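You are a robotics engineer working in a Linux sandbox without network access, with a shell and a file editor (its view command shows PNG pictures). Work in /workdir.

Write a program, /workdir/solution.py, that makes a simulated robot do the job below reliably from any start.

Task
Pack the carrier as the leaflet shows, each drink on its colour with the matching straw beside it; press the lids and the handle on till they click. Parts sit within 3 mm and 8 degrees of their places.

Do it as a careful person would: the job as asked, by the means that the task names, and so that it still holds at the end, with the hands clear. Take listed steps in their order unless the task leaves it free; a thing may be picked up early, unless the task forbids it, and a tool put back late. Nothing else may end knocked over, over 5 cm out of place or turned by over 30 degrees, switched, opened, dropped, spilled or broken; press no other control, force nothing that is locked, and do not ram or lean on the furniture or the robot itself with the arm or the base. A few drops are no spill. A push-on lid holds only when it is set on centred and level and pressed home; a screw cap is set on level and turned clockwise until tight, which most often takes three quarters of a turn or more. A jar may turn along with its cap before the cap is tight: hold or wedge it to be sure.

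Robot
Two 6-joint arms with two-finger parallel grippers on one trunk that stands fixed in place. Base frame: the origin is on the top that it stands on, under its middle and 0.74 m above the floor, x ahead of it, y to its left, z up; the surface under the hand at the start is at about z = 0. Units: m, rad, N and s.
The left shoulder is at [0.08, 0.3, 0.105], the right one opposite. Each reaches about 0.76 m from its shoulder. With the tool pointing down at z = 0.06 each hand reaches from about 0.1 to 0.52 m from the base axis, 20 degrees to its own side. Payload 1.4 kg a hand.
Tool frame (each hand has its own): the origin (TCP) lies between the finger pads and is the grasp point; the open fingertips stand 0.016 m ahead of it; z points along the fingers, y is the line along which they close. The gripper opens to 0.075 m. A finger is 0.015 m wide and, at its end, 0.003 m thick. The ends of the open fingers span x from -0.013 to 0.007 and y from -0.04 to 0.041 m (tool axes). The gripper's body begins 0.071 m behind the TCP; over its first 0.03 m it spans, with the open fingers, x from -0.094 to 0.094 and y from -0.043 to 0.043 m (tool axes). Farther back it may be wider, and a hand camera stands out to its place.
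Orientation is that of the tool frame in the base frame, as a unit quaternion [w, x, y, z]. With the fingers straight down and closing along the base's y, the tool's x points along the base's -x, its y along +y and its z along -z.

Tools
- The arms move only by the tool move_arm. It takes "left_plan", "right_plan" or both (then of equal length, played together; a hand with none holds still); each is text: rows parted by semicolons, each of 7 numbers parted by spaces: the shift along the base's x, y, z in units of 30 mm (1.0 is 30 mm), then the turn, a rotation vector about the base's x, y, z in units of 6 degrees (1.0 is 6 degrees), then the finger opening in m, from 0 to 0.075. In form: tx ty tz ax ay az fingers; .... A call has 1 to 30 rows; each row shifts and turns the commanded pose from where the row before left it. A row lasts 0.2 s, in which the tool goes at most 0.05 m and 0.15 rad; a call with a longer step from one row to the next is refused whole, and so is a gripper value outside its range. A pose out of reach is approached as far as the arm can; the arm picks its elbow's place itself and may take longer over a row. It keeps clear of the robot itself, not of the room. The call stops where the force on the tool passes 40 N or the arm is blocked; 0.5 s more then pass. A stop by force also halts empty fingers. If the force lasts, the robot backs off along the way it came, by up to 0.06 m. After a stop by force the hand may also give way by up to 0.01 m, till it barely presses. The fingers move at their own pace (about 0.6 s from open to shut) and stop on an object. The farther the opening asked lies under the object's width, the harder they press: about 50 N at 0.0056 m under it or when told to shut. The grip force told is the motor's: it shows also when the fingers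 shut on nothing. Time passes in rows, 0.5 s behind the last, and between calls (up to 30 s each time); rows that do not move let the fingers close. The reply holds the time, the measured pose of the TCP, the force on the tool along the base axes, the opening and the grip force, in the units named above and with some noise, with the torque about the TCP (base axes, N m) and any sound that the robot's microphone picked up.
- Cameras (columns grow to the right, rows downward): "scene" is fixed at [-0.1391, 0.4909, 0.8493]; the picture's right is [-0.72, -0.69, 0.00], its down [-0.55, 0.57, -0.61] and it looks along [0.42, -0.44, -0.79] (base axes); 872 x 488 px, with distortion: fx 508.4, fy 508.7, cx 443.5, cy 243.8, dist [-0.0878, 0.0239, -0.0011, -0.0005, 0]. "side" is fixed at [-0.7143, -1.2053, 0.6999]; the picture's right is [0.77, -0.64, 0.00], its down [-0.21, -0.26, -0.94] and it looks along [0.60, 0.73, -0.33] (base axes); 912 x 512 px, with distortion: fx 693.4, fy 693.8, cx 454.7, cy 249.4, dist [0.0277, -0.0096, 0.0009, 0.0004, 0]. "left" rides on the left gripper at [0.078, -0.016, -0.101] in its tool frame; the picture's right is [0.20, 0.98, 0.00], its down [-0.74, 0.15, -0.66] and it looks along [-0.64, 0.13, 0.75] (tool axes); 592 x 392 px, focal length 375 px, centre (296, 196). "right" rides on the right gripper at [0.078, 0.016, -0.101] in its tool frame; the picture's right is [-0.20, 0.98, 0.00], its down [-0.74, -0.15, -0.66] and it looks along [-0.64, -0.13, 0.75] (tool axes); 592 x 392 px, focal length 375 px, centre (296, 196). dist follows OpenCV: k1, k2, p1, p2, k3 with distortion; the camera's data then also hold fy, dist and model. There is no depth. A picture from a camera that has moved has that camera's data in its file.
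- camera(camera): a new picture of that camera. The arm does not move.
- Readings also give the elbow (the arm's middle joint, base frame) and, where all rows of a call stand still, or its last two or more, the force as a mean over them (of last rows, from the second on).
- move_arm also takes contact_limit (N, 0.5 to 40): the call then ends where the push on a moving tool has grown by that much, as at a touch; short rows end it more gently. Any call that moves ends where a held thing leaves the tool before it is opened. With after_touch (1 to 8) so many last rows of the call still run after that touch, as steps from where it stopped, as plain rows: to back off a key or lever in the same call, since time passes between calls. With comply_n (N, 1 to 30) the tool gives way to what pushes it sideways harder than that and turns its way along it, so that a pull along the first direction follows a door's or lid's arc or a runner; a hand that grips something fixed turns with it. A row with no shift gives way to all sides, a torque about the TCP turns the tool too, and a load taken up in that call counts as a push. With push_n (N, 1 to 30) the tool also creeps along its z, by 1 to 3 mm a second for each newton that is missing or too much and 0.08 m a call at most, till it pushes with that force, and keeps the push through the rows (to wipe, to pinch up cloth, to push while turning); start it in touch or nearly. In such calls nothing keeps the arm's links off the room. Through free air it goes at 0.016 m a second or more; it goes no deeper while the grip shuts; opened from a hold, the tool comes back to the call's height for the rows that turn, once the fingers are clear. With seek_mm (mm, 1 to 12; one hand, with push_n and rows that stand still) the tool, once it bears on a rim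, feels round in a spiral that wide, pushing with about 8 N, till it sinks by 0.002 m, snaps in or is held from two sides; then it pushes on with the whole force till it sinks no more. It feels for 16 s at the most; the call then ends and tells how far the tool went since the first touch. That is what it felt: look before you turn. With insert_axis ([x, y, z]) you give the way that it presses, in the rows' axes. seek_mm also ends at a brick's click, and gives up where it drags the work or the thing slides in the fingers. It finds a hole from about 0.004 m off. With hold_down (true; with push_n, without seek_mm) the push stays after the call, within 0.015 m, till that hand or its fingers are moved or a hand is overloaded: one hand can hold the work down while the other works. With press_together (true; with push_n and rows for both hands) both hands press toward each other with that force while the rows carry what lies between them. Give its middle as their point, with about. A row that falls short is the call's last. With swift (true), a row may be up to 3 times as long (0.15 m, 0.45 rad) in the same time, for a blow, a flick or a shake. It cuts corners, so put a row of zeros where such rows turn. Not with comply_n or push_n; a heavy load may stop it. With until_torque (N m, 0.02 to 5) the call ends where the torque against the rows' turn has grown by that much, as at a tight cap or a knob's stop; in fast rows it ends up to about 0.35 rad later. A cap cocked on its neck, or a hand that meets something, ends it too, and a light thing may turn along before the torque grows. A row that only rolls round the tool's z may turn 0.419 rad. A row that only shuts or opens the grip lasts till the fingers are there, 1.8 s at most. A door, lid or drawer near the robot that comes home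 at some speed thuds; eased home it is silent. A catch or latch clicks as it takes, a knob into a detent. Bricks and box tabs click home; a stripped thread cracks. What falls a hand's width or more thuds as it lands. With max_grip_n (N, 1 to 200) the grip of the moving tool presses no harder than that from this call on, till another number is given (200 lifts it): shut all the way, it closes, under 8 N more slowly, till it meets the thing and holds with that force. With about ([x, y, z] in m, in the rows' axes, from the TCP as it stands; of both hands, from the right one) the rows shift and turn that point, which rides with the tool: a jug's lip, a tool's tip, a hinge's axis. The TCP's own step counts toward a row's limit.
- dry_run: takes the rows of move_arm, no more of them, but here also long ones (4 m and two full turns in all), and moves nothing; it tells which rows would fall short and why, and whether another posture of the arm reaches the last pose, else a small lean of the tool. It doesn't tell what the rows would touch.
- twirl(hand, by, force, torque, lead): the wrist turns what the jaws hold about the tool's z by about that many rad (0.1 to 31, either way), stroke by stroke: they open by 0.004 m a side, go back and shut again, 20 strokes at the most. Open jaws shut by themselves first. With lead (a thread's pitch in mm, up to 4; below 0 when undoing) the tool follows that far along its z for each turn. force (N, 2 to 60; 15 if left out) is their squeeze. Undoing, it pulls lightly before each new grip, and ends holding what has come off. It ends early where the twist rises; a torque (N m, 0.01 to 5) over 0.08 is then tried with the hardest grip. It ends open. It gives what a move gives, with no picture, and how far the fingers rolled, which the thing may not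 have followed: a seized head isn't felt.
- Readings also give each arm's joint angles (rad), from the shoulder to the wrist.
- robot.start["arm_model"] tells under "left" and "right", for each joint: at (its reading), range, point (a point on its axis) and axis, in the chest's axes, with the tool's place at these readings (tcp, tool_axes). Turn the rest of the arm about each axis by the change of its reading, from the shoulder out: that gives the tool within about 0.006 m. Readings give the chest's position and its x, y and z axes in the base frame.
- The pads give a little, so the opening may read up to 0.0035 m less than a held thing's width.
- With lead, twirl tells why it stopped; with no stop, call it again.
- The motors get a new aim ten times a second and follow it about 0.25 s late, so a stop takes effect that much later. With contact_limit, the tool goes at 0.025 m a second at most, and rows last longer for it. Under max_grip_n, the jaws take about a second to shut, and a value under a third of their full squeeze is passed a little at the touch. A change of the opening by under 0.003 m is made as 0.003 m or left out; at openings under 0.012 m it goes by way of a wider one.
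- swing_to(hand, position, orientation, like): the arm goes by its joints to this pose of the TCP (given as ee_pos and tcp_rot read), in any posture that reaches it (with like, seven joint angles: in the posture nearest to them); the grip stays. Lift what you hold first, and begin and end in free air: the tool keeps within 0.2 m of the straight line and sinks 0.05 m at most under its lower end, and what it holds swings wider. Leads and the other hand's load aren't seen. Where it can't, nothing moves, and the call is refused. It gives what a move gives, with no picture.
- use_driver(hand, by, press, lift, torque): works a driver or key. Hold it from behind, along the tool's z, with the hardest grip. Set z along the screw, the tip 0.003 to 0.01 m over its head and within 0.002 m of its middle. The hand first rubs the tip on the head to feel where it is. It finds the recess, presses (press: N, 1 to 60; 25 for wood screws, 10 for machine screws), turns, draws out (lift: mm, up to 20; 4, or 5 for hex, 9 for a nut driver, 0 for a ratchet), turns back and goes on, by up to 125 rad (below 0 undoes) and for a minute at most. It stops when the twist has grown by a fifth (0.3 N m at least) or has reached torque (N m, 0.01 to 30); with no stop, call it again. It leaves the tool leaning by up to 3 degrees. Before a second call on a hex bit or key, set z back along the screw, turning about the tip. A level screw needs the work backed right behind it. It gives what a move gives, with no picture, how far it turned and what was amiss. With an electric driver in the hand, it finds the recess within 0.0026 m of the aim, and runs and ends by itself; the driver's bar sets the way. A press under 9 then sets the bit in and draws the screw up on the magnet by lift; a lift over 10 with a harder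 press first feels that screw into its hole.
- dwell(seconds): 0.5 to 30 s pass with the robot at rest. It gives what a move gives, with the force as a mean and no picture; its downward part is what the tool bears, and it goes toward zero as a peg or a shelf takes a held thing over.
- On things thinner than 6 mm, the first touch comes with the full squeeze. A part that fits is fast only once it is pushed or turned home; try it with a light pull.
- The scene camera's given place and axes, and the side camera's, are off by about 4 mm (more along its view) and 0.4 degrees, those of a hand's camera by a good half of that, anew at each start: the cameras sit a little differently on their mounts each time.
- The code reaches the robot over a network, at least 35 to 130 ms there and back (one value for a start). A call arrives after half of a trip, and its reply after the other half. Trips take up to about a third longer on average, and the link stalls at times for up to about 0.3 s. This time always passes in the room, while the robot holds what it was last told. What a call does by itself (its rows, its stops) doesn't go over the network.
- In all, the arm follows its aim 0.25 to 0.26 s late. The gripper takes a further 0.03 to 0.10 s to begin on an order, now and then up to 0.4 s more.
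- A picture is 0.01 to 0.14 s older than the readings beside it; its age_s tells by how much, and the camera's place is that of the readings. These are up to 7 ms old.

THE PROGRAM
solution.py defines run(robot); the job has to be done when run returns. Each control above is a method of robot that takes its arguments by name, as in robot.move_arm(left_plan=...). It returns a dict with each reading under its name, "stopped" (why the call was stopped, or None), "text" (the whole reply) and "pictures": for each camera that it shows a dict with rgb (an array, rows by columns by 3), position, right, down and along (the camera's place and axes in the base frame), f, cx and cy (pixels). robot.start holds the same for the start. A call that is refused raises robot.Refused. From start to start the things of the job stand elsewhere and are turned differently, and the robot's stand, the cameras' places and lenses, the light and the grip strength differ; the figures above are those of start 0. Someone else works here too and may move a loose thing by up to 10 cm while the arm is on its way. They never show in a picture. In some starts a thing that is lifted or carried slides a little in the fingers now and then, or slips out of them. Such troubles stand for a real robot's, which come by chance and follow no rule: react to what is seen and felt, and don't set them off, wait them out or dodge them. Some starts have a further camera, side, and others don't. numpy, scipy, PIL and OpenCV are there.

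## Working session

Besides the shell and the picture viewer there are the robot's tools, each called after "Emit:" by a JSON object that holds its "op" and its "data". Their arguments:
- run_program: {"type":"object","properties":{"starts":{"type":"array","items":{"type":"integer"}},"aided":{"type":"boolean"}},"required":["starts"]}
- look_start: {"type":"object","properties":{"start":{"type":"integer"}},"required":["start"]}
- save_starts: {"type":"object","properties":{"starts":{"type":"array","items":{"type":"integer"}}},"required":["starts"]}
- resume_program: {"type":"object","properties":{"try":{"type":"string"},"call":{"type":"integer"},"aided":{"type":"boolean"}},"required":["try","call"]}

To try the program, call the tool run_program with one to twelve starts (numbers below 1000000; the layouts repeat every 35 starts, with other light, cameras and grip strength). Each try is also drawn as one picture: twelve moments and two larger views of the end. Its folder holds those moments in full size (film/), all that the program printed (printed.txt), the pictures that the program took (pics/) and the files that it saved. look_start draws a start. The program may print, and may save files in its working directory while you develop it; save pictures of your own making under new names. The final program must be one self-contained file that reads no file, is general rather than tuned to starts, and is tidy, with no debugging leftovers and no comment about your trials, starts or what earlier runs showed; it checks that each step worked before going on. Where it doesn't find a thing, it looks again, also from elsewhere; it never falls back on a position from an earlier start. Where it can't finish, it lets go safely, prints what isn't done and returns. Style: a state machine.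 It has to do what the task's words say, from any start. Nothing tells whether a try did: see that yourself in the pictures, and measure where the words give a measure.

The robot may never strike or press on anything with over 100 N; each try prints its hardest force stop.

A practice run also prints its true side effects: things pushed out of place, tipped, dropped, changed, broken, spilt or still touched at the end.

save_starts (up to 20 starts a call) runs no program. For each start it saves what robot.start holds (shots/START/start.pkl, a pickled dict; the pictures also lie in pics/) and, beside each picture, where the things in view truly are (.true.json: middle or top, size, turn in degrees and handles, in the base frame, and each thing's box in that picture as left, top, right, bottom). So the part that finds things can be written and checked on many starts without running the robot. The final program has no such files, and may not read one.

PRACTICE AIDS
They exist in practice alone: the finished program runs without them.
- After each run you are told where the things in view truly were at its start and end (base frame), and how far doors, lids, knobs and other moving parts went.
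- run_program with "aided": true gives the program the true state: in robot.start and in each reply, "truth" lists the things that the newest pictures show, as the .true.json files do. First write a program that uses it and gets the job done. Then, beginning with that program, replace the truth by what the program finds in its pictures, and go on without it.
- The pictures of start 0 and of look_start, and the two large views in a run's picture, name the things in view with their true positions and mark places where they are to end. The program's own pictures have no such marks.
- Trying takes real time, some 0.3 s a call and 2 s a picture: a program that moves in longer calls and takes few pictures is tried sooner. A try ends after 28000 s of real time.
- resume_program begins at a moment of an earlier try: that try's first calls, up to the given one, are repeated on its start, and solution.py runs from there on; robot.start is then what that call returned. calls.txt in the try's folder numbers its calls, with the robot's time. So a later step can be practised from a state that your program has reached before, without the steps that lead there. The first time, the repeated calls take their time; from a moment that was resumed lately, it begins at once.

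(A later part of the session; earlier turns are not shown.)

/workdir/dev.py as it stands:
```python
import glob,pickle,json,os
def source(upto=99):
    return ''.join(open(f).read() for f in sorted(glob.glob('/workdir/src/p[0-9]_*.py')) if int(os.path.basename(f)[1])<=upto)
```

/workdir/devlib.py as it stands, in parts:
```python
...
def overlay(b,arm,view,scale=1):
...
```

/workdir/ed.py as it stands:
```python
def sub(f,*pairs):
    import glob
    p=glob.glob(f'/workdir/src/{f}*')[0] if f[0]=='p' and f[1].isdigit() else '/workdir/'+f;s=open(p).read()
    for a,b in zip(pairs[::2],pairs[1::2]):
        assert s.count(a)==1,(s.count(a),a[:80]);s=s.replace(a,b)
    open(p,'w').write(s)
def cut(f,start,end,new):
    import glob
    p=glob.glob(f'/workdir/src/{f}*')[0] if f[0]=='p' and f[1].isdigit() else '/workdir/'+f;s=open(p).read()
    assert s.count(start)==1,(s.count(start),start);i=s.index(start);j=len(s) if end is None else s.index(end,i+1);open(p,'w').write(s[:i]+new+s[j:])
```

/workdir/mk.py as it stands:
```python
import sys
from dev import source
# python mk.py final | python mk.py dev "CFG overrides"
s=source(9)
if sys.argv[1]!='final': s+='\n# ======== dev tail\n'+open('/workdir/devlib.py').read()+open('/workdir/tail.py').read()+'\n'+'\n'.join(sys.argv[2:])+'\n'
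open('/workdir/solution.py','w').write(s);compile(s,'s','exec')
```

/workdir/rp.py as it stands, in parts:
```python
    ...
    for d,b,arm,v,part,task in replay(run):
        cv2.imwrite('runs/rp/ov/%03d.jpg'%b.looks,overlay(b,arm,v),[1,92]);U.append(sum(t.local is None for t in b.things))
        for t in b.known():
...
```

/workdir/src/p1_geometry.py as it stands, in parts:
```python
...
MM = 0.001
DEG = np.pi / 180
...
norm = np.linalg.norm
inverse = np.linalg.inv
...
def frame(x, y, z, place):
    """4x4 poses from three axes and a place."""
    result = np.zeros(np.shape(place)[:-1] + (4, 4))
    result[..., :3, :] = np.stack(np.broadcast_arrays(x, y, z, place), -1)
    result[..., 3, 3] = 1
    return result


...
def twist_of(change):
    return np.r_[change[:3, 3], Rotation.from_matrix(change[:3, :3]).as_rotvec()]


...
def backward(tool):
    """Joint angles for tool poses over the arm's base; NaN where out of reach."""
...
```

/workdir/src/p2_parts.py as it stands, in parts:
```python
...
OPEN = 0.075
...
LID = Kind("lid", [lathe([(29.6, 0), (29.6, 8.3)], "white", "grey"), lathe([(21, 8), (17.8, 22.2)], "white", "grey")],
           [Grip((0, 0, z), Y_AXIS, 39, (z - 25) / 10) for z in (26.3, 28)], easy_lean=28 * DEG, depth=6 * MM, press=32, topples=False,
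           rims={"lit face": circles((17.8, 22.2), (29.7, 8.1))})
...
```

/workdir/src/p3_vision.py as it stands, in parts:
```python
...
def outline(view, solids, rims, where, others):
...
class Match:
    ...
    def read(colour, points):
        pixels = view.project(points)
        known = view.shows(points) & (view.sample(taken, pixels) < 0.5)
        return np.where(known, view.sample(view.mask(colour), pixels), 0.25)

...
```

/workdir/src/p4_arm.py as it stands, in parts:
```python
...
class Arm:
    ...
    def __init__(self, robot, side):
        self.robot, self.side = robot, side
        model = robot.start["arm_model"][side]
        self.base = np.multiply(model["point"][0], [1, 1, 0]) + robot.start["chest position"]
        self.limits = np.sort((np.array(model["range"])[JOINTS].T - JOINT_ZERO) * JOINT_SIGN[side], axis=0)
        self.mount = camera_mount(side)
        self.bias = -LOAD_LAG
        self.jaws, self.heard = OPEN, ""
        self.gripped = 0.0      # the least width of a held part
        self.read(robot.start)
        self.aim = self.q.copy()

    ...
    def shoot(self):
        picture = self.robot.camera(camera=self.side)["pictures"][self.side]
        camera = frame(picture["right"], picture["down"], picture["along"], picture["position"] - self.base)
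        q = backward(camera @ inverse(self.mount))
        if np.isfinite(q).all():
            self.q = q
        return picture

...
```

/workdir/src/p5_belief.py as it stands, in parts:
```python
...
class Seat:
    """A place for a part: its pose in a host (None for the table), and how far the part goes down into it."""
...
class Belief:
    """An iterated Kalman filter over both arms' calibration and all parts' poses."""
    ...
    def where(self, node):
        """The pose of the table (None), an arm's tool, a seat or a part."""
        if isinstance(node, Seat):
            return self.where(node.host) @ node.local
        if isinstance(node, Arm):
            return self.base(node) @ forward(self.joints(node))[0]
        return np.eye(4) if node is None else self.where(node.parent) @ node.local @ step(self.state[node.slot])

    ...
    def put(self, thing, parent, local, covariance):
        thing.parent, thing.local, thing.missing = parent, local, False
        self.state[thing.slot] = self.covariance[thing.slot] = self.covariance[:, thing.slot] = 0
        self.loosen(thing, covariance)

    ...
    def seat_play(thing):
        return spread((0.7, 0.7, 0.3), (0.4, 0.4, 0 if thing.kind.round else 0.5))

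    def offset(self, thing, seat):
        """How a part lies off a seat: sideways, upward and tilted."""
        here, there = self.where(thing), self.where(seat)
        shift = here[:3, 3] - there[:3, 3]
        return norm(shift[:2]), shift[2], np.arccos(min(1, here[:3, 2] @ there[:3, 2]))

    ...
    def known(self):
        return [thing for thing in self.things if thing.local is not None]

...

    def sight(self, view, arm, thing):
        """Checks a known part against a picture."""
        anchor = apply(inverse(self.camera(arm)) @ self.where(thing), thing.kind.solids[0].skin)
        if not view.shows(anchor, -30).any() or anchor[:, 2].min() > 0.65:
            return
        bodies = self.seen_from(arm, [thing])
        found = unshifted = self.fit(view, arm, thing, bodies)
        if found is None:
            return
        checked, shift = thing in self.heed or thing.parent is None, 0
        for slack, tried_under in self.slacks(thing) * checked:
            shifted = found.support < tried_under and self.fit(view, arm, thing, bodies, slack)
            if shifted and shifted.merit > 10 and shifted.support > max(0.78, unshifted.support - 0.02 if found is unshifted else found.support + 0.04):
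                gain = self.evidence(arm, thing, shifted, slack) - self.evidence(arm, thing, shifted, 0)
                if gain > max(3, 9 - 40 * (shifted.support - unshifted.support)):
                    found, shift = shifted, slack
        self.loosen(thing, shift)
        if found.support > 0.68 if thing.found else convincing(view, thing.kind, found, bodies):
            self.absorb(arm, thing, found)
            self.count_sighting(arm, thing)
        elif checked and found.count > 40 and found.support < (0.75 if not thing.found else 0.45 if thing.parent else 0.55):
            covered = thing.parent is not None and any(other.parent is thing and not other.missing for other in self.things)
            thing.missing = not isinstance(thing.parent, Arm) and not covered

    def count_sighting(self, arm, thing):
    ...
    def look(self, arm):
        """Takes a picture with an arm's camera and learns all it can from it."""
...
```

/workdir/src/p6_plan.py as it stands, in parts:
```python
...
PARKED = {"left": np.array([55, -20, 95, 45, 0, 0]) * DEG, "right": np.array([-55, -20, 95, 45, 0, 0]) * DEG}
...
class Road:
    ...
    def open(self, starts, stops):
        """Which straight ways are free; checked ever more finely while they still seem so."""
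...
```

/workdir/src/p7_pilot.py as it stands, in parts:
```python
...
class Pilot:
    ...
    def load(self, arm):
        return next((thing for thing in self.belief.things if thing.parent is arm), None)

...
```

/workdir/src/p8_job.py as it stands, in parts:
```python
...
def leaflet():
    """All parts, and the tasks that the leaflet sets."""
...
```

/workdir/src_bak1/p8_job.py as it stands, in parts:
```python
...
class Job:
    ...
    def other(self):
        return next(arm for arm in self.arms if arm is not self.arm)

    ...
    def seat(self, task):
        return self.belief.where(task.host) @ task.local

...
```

```bash
cd /workdir && cat > an70.py <<'EOF'
from rp import *
import json,copy,types
from PIL import Image
run=sys.argv[1]; first_end=int(sys.argv[2]); first_insp=int(sys.argv[3]); nseed=int(sys.argv[4])
arms=load(sorted(glob.glob('runs/027_start101/st/0000*'))[0])['job'].arms
pics=[f for f in sorted(glob.glob(f'runs/{run}/pics/*.json')) if not os.path.basename(f).startswith('000')]
def feed(b,f,opening):
    p=json.load(open(f));p={k:np.array(v) if isinstance(v,list) else v for k,v in p.items()};p['rgb']=np.array(Image.open(f[:-4]+'png').convert('RGB'))
    arm=next(a for a in b.arms if a.side in f[-11:]);arm.robot=types.SimpleNamespace(camera=lambda camera:{'pictures':{camera:p}});arm.opening=opening
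    q=backward(frame(p['right'],p['down'],p['along'],p['position']-arm.base)@inverse(arm.mount));arm.aim=q.copy()
    for o in b.arms:
        if o is not arm:o.q=PARKED[o.side].copy();o.aim=o.q.copy()
    v=b.look(arm);arm.robot=None;return arm,v
things,tasks=leaflet();b=Belief(arms,things)
for f in pics[:12]: feed(b,f,OPEN)
print('carrier',b.where(b.carrier)[:3,3],[t.name for t in things if t.local is None])
lids=[t for t in things if t.kind is LID]
for t in tasks:
    part=lids.pop() if t.parts[0].kind is LID else t.parts[0]
    t.part=part;part.in_stand=False;part.sightings=9;part.home=Seat(None,np.eye(4),0)
    b.put(part,t.seat.host,t.seat.local,b.seat_play(part))
state0,cov0,locs=b.state.copy(),b.covariance.copy(),[(t.parent,t.local) for t in things]
_s=Belief.loosen
for seed in range(nseed):
    RANDOM=np.random.default_rng(seed)
    b.state,b.covariance=state0.copy(),cov0.copy()
    for t,(p,l) in zip(things,locs):t.parent,t.local,t.missing=p,l,False
    if seed: 
        for t in things[1:]: b.state[t.slot]+=RANDOM.normal(size=6)*np.sqrt(np.diag(b.seat_play(t)))*0.7
    b.heed=[]
    for f in pics:
        n=int(os.path.basename(f)[:3])
        if n<first_end or 'left' not in f: continue
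        if n>=first_insp: b.heed=things
        before={t.name:b.offset(t.part,t.seat) for t in tasks}
        arm,v=feed(b,f,0.0)
        if seed==0: cv2.imwrite('runs/rp/ov/%03d.jpg'%n,overlay(b,arm,v))
        for t in tasks:
            o=b.offset(t.part,t.seat)
            if abs(o[0]-before[t.name][0])>2*MM or abs(o[1]-before[t.name][1])>2*MM or abs(o[2]-before[t.name][2])>2*DEG or t.part.missing or t.part.parent is not t.seat.host: print(' seed',seed,n,t.name,'%.1f %.1f %.1f'%(o[0]*1e3,o[1]*1e3,o[2]/DEG),t.part.missing)
    print('seed',seed,'worst %.1f mm %.1f deg'%(max(b.offset(t.part,t.seat)[0] for t in tasks)*1e3,max(b.offset(t.part,t.seat)[2] for t in tasks)/DEG),flush=True)
EOF
OMP_NUM_THREADS=1 timeout 560 python an70.py 033_start136 619 633 6
```

```text
carrier [0.3 0.2 0. ] []
 seed 0 635 yellow drink 1.7 1.2 12.8 False
 seed 0 635 lid of the yellow drink 0.5 -0.1 0.1 True
 seed 0 637 lid of the yellow drink 0.5 -0.1 0.1 True
 seed 0 639 lid of the yellow drink 0.5 -0.1 0.1 True
 seed 0 641 lid of the yellow drink 0.5 -0.1 0.1 True
 seed 0 643 lid of the yellow drink 0.5 -0.1 0.1 True
 seed 0 645 lid of the yellow drink 13.1 4.0 12.5 False
seed 0 worst 14.3 mm 12.8 deg
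seed 1 worst 1.2 mm 0.3 deg
 seed 2 633 yellow drink 12.6 -0.3 6.4 False
 seed 2 635 yellow drink 14.0 -3.5 5.2 False
 seed 2 641 yellow drink 9.7 -0.7 4.1 False
seed 2 worst 6.8 mm 2.9 deg
 seed 3 633 yellow drink 5.3 10.0 6.2 False
 seed 3 635 yellow drink 9.1 2.4 5.3 False
 seed 3 637 yellow drink 11.5 -1.3 4.9 False
 seed 3 641 yellow drink 9.4 0.2 4.5 False
seed 3 worst 8.0 mm 3.8 deg
seed 4 worst 1.2 mm 0.7 deg
 seed 5 635 yellow drink 1.1 1.7 12.5 False
 seed 5 635 lid of the yellow drink 3.4 10.2 8.0 False
 seed 5 637 yellow drink 3.0 -0.6 13.2 False
 seed 5 639 lid of the yellow drink 2.8 12.0 12.5 False
 seed 5 641 lid of the yellow drink 10.1 6.3 12.2 False
 seed 5 643 lid of the yellow drink 12.1 4.7 12.5 False
 seed 5 649 yellow drink 5.3 -1.4 3.6 False
 seed 5 649 lid of the yellow drink 13.2 2.0 12.7 False
seed 5 worst 13.2 mm 12.7 deg
```

```bash
cd /workdir && python - <<'EOF'
s=open('an70.py').read()
s=s.replace("_s=Belief.loosen","""_f=Belief.fit
def fit(s,view,arm,thing,bodies,slack=0):
    r=_f(s,view,arm,thing,bodies,slack)
    if r and thing.parent is not None and (r.support<0.7 or np.ndim(slack)):
        full=len(outline(view,thing.solids,thing.kind.rims,r.where,[]).points)
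        print('   ',cur[0],thing.name,'slack' if np.ndim(slack) else 'plain',r.count,'of',full,'sup %.2f merit %.0f'%(r.support,r.merit))
    return r
Belief.fit=fit;cur=[0]""").replace("        before={","        cur[0]=n;before={")
open('an71.py','w').write(s)
EOF
OMP_NUM_THREADS=1 timeout 560 python an71.py 033_start136 619 633 3 | cut -c1-90 | head -70
```

```text
carrier [0.3 0.2 0. ] []
    619 yellow drink plain 31 of 140 sup 0.35 merit -8
    621 yellow drink plain 56 of 159 sup 0.64 merit 2
    631 yellow drink plain 24 of 141 sup 0.29 merit -7
    633 yellow drink plain 38 of 156 sup 0.47 merit -5
    633 yellow drink slack 46 of 147 sup 0.61 merit 0
    633 yellow drink slack 46 of 144 sup 0.48 merit -6
    635 yellow drink plain 38 of 153 sup 0.42 merit -7
    635 yellow drink slack 41 of 117 sup 0.93 merit 13
    635 lid 2 plain 83 of 156 sup 0.13 merit -39
    635 lid 2 slack 81 of 157 sup 0.77 merit 13
    635 lid 2 slack 83 of 145 sup 0.71 merit 9
    635 lid 2 plain 79 of 156 sup 0.18 merit -33
 seed 0 635 yellow drink 1.7 1.2 12.8 False
 seed 0 635 lid of the yellow drink 0.5 -0.1 0.1 True
    637 yellow drink plain 30 of 131 sup 0.67 merit 2
    637 pink drink plain 51 of 152 sup 0.63 merit 1
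    637 pink drink slack 47 of 150 sup 0.70 merit 5
    637 lid 2 plain 88 of 148 sup 0.42 merit -16
    637 lid 2 slack 79 of 141 sup 0.72 merit 10
    637 lid 2 slack 81 of 142 sup 0.74 merit 11
    637 lid 2 plain 87 of 148 sup 0.40 merit -17
 seed 0 637 lid of the yellow drink 0.5 -0.1 0.1 True
    639 lid 2 plain 87 of 160 sup 0.09 merit -44
    639 lid 2 slack 86 of 163 sup 0.62 merit 1
    639 lid 2 slack 82 of 154 sup 0.71 merit 9
    639 lid 2 plain 93 of 161 sup 0.27 merit -31
 seed 0 639 lid of the yellow drink 0.5 -0.1 0.1 True
    641 pink drink plain 20 of 121 sup 0.60 merit 0
    641 lid 2 plain 85 of 156 sup 0.18 merit -36
    641 lid 2 slack 92 of 155 sup 0.48 merit -11
    641 lid 2 slack 110 of 152 sup 0.74 merit 15
    641 lid 2 plain 85 of 156 sup 0.22 merit -32
 seed 0 641 lid of the yellow drink 0.5 -0.1 0.1 True
    643 lid 2 plain 113 of 175 sup 0.12 merit -55
    643 lid 2 slack 131 of 177 sup 0.18 merit -55
    643 lid 2 slack 103 of 171 sup 0.34 merit -27
    643 lid 2 plain 125 of 176 sup 0.14 merit -57
 seed 0 643 lid of the yellow drink 0.5 -0.1 0.1 True
    645 lid 2 plain 86 of 154 sup 0.19 merit -36
    645 lid 2 slack 108 of 151 sup 0.61 merit 1
    645 lid 2 slack 103 of 141 sup 0.91 merit 32
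 seed 0 645 lid of the yellow drink 13.1 4.0 12.5 False
    647 yellow drink plain 31 of 160 sup 0.61 merit 0
    647 yellow drink slack 23 of 162 sup 0.91 merit 7
    649 yellow drink plain 72 of 161 sup 0.58 merit -1
    649 yellow drink slack 66 of 169 sup 0.77 merit 11
    649 yellow drink slack 72 of 168 sup 0.78 merit 13
seed 0 worst 14.3 mm 12.8 deg
    619 yellow drink plain 24 of 142 sup 0.29 merit -7
    621 yellow drink plain 54 of 159 sup 0.63 merit 2
    631 yellow drink plain 24 of 141 sup 0.29 merit -7
    633 yellow drink plain 38 of 156 sup 0.47 merit -5
    633 yellow drink slack 43 of 151 sup 0.58 merit -1
    633 yellow drink slack 44 of 118 sup 0.77 merit 8
    635 yellow drink plain 37 of 153 sup 0.41 merit -7
    635 yellow drink slack 39 of 115 sup 0.85 merit 10
    635 yellow drink slack 31 of 162 sup 0.65 merit 1
    637 yellow drink plain 54 of 152 sup 0.65 merit 3
    637 yellow drink slack 55 of 150 sup 0.67 merit 4
    637 pink drink plain 51 of 152 sup 0.67 merit 3
    637 pink drink slack 51 of 151 sup 0.63 merit 1
    639 yellow drink plain 50 of 156 sup 0.62 merit 1
    639 yellow drink slack 50 of 155 sup 0.64 merit 2
    641 yellow drink plain 22 of 140 sup 0.59 merit -0
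    641 pink drink plain 20 of 121 sup 0.60 merit 0
seed 1 worst 1.2 mm 0.3 deg
    619 yellow drink plain 30 of 142 sup 0.27 merit -10
    619 pink drink plain 33 of 156 sup 0.70 merit 3
    621 yellow drink plain 55 of 158 sup 0.62 merit 1
```

```bash
cd /workdir && cat > an72.py <<'EOF'
# stress: all parts heeded in the late looks of logged runs; count false shifts of seated parts
from rp import *
runs=sys.argv[2:];step_=int(sys.argv[1]);tot=0;bad=0
for run in runs:
    fs=sorted(glob.glob(f'{run}/st/look*.pkl'))
    for f in fs[-4:]+fs[-60:-4:step_]:
        d=load(f);job=d['job'];b=job.belief;arm=next(a for a in job.arms if a.side==d['side']);arm.shoot=lambda:d['pic']
        if not hasattr(b,'casts'): b.casts={a:[] for a in job.arms}
        b.heed=b.things;seated=[t for t in b.known() if isinstance(t.parent,Thing) and not t.missing and t is not job.part]
        w={t:inverse(b.where(b.carrier))@b.where(t) for t in seated};b.look(arm);tot+=1
        for t in seated:
            e=twist_of(inverse(w[t])@inverse(b.where(b.carrier))@b.where(t))
            if t.missing or t.parent is None or norm(e[:3])>3.5*MM or norm(e[3:5])>4*DEG:
                bad+=1;print(f[5:],t.name,'missing' if t.missing else '',e[:3]*1e3,e[3:]/DEG,flush=True)
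print('looks',tot,'false',bad)
EOF
(OMP_NUM_THREADS=1 timeout 560 python an72.py 4 runs/028_* > o1.txt 2>&1 &) ; OMP_NUM_THREADS=1 timeout 560 python an72.py 4 runs/029_* > o2.txt 2>&1; sleep 20; cat o1.txt o2.txt
```

```text
028_start109/st/look155.pkl lid 4  [-1.2  1.4  2.3] [11.2  3.7 -0. ]
looks 216 false 1
looks 198 false 0
```

```bash
cd /workdir && cat > e24.py <<'EOF'
from ed import *
sub('p5',
'''        checked, shift = thing in self.heed or thing.parent is None, 0
''','''        checked, shift = thing.parent is None or thing in self.heed and not self.covered(thing), 0
''',
'''            covered = thing.parent is not None and any(other.parent is thing and not other.missing for other in self.things)
            thing.missing = not isinstance(thing.parent, Arm) and not covered
''','''            thing.missing = not isinstance(thing.parent, Arm)
''',
'''    def sight(self, view, arm, thing):
''','''    def covered(self, thing):
        """Whether a part has a lid squarely on it. The lid hides most of it, and would show any shift of it."""
        return any(lid.parent is thing and not lid.missing and self.offset(lid, seat)[0] < 4 * MM and self.offset(lid, seat)[1] < 6 * MM
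                   for lid in self.things for seat in lid.seats if seat.host is thing)

    def sight(self, view, arm, thing):
''')
EOF
python e24.py && OMP_NUM_THREADS=1 timeout 560 python an70.py 033_start136 619 633 8; grep -n -A28 "def covered" src/p5_belief.py
```

```text
carrier [0.3 0.2 0. ] []
seed 0 worst 1.1 mm 0.4 deg
seed 1 worst 1.2 mm 0.3 deg
seed 2 worst 1.1 mm 0.7 deg
seed 3 worst 1.5 mm 0.7 deg
seed 4 worst 1.2 mm 0.7 deg
seed 5 worst 1.0 mm 0.7 deg
seed 6 worst 1.0 mm 0.4 deg
seed 7 worst 1.1 mm 0.5 deg
286:    def covered(self, thing):
287-        """Whether a part has a lid squarely on it. The lid hides most of it, and would show any shift of it."""
288-        return any(lid.parent is thing and not lid.missing and self.offset(lid, seat)[0] < 4 * MM and self.offset(lid, seat)[1] < 6 * MM
289-                   for lid in self.things for seat in lid.seats if seat.host is thing)
290-
291-    def sight(self, view, arm, thing):
292-        """Checks a known part against a picture."""
293-        anchor = apply(inverse(self.camera(arm)) @ self.where(thing), thing.kind.solids[0].skin)
294-        if not view.shows(anchor, -30).any() or anchor[:, 2].min() > 0.65:
295-            return
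296-        bodies = self.seen_from(arm, [thing])
297-        found = unshifted = self.fit(view, arm, thing, bodies)
298-        if found is None:
299-            return
300-        checked, shift = thing.parent is None or thing in self.heed and not self.covered(thing), 0
301-        for slack, tried_under in self.slacks(thing) * checked:
302-            shifted = found.support < tried_under and self.fit(view, arm, thing, bodies, slack)
303-            if shifted and shifted.merit > 10 and shifted.support > max(0.78, unshifted.support - 0.02 if found is unshifted else found.support + 0.04):
304-                gain = self.evidence(arm, thing, shifted, slack) - self.evidence(arm, thing, shifted, 0)
305-                if gain > max(3, 9 - 40 * (shifted.support - unshifted.support)):
306-                    found, shift = shifted, slack
307-        self.loosen(thing, shift)
308-        if found.support > 0.68 if thing.found else convincing(view, thing.kind, found, bodies):
309-            self.absorb(arm, thing, found)
310-            self.count_sighting(arm, thing)
311-        elif checked and found.count > 40 and found.support < (0.75 if not thing.found else 0.45 if thing.parent else 0.55):
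312-            thing.missing = not isinstance(thing.parent, Arm)
313-
314-    def count_sighting(self, arm, thing):
```

```bash
cd /workdir && rm -rf src_bak12 && cp -r src src_bak12 && python mk.py final && cp solution.py final_v3.py && diff final_v2.py solution.py
```

```text
1049a1050,1054
>     def covered(self, thing):
>         """Whether a part has a lid squarely on it. The lid hides most of it, and would show any shift of it."""
>         return any(lid.parent is thing and not lid.missing and self.offset(lid, seat)[0] < 4 * MM and self.offset(lid, seat)[1] < 6 * MM
>                    for lid in self.things for seat in lid.seats if seat.host is thing)
> 
1059c1064
<         checked, shift = thing in self.heed or thing.parent is None, 0
---
>         checked, shift = thing.parent is None or thing in self.heed and not self.covered(thing), 0
1071,1072c1076
<             covered = thing.parent is not None and any(other.parent is thing and not other.missing for other in self.things)
<             thing.missing = not isinstance(thing.parent, Arm) and not covered
---
>             thing.missing = not isinstance(thing.parent, Arm)
```

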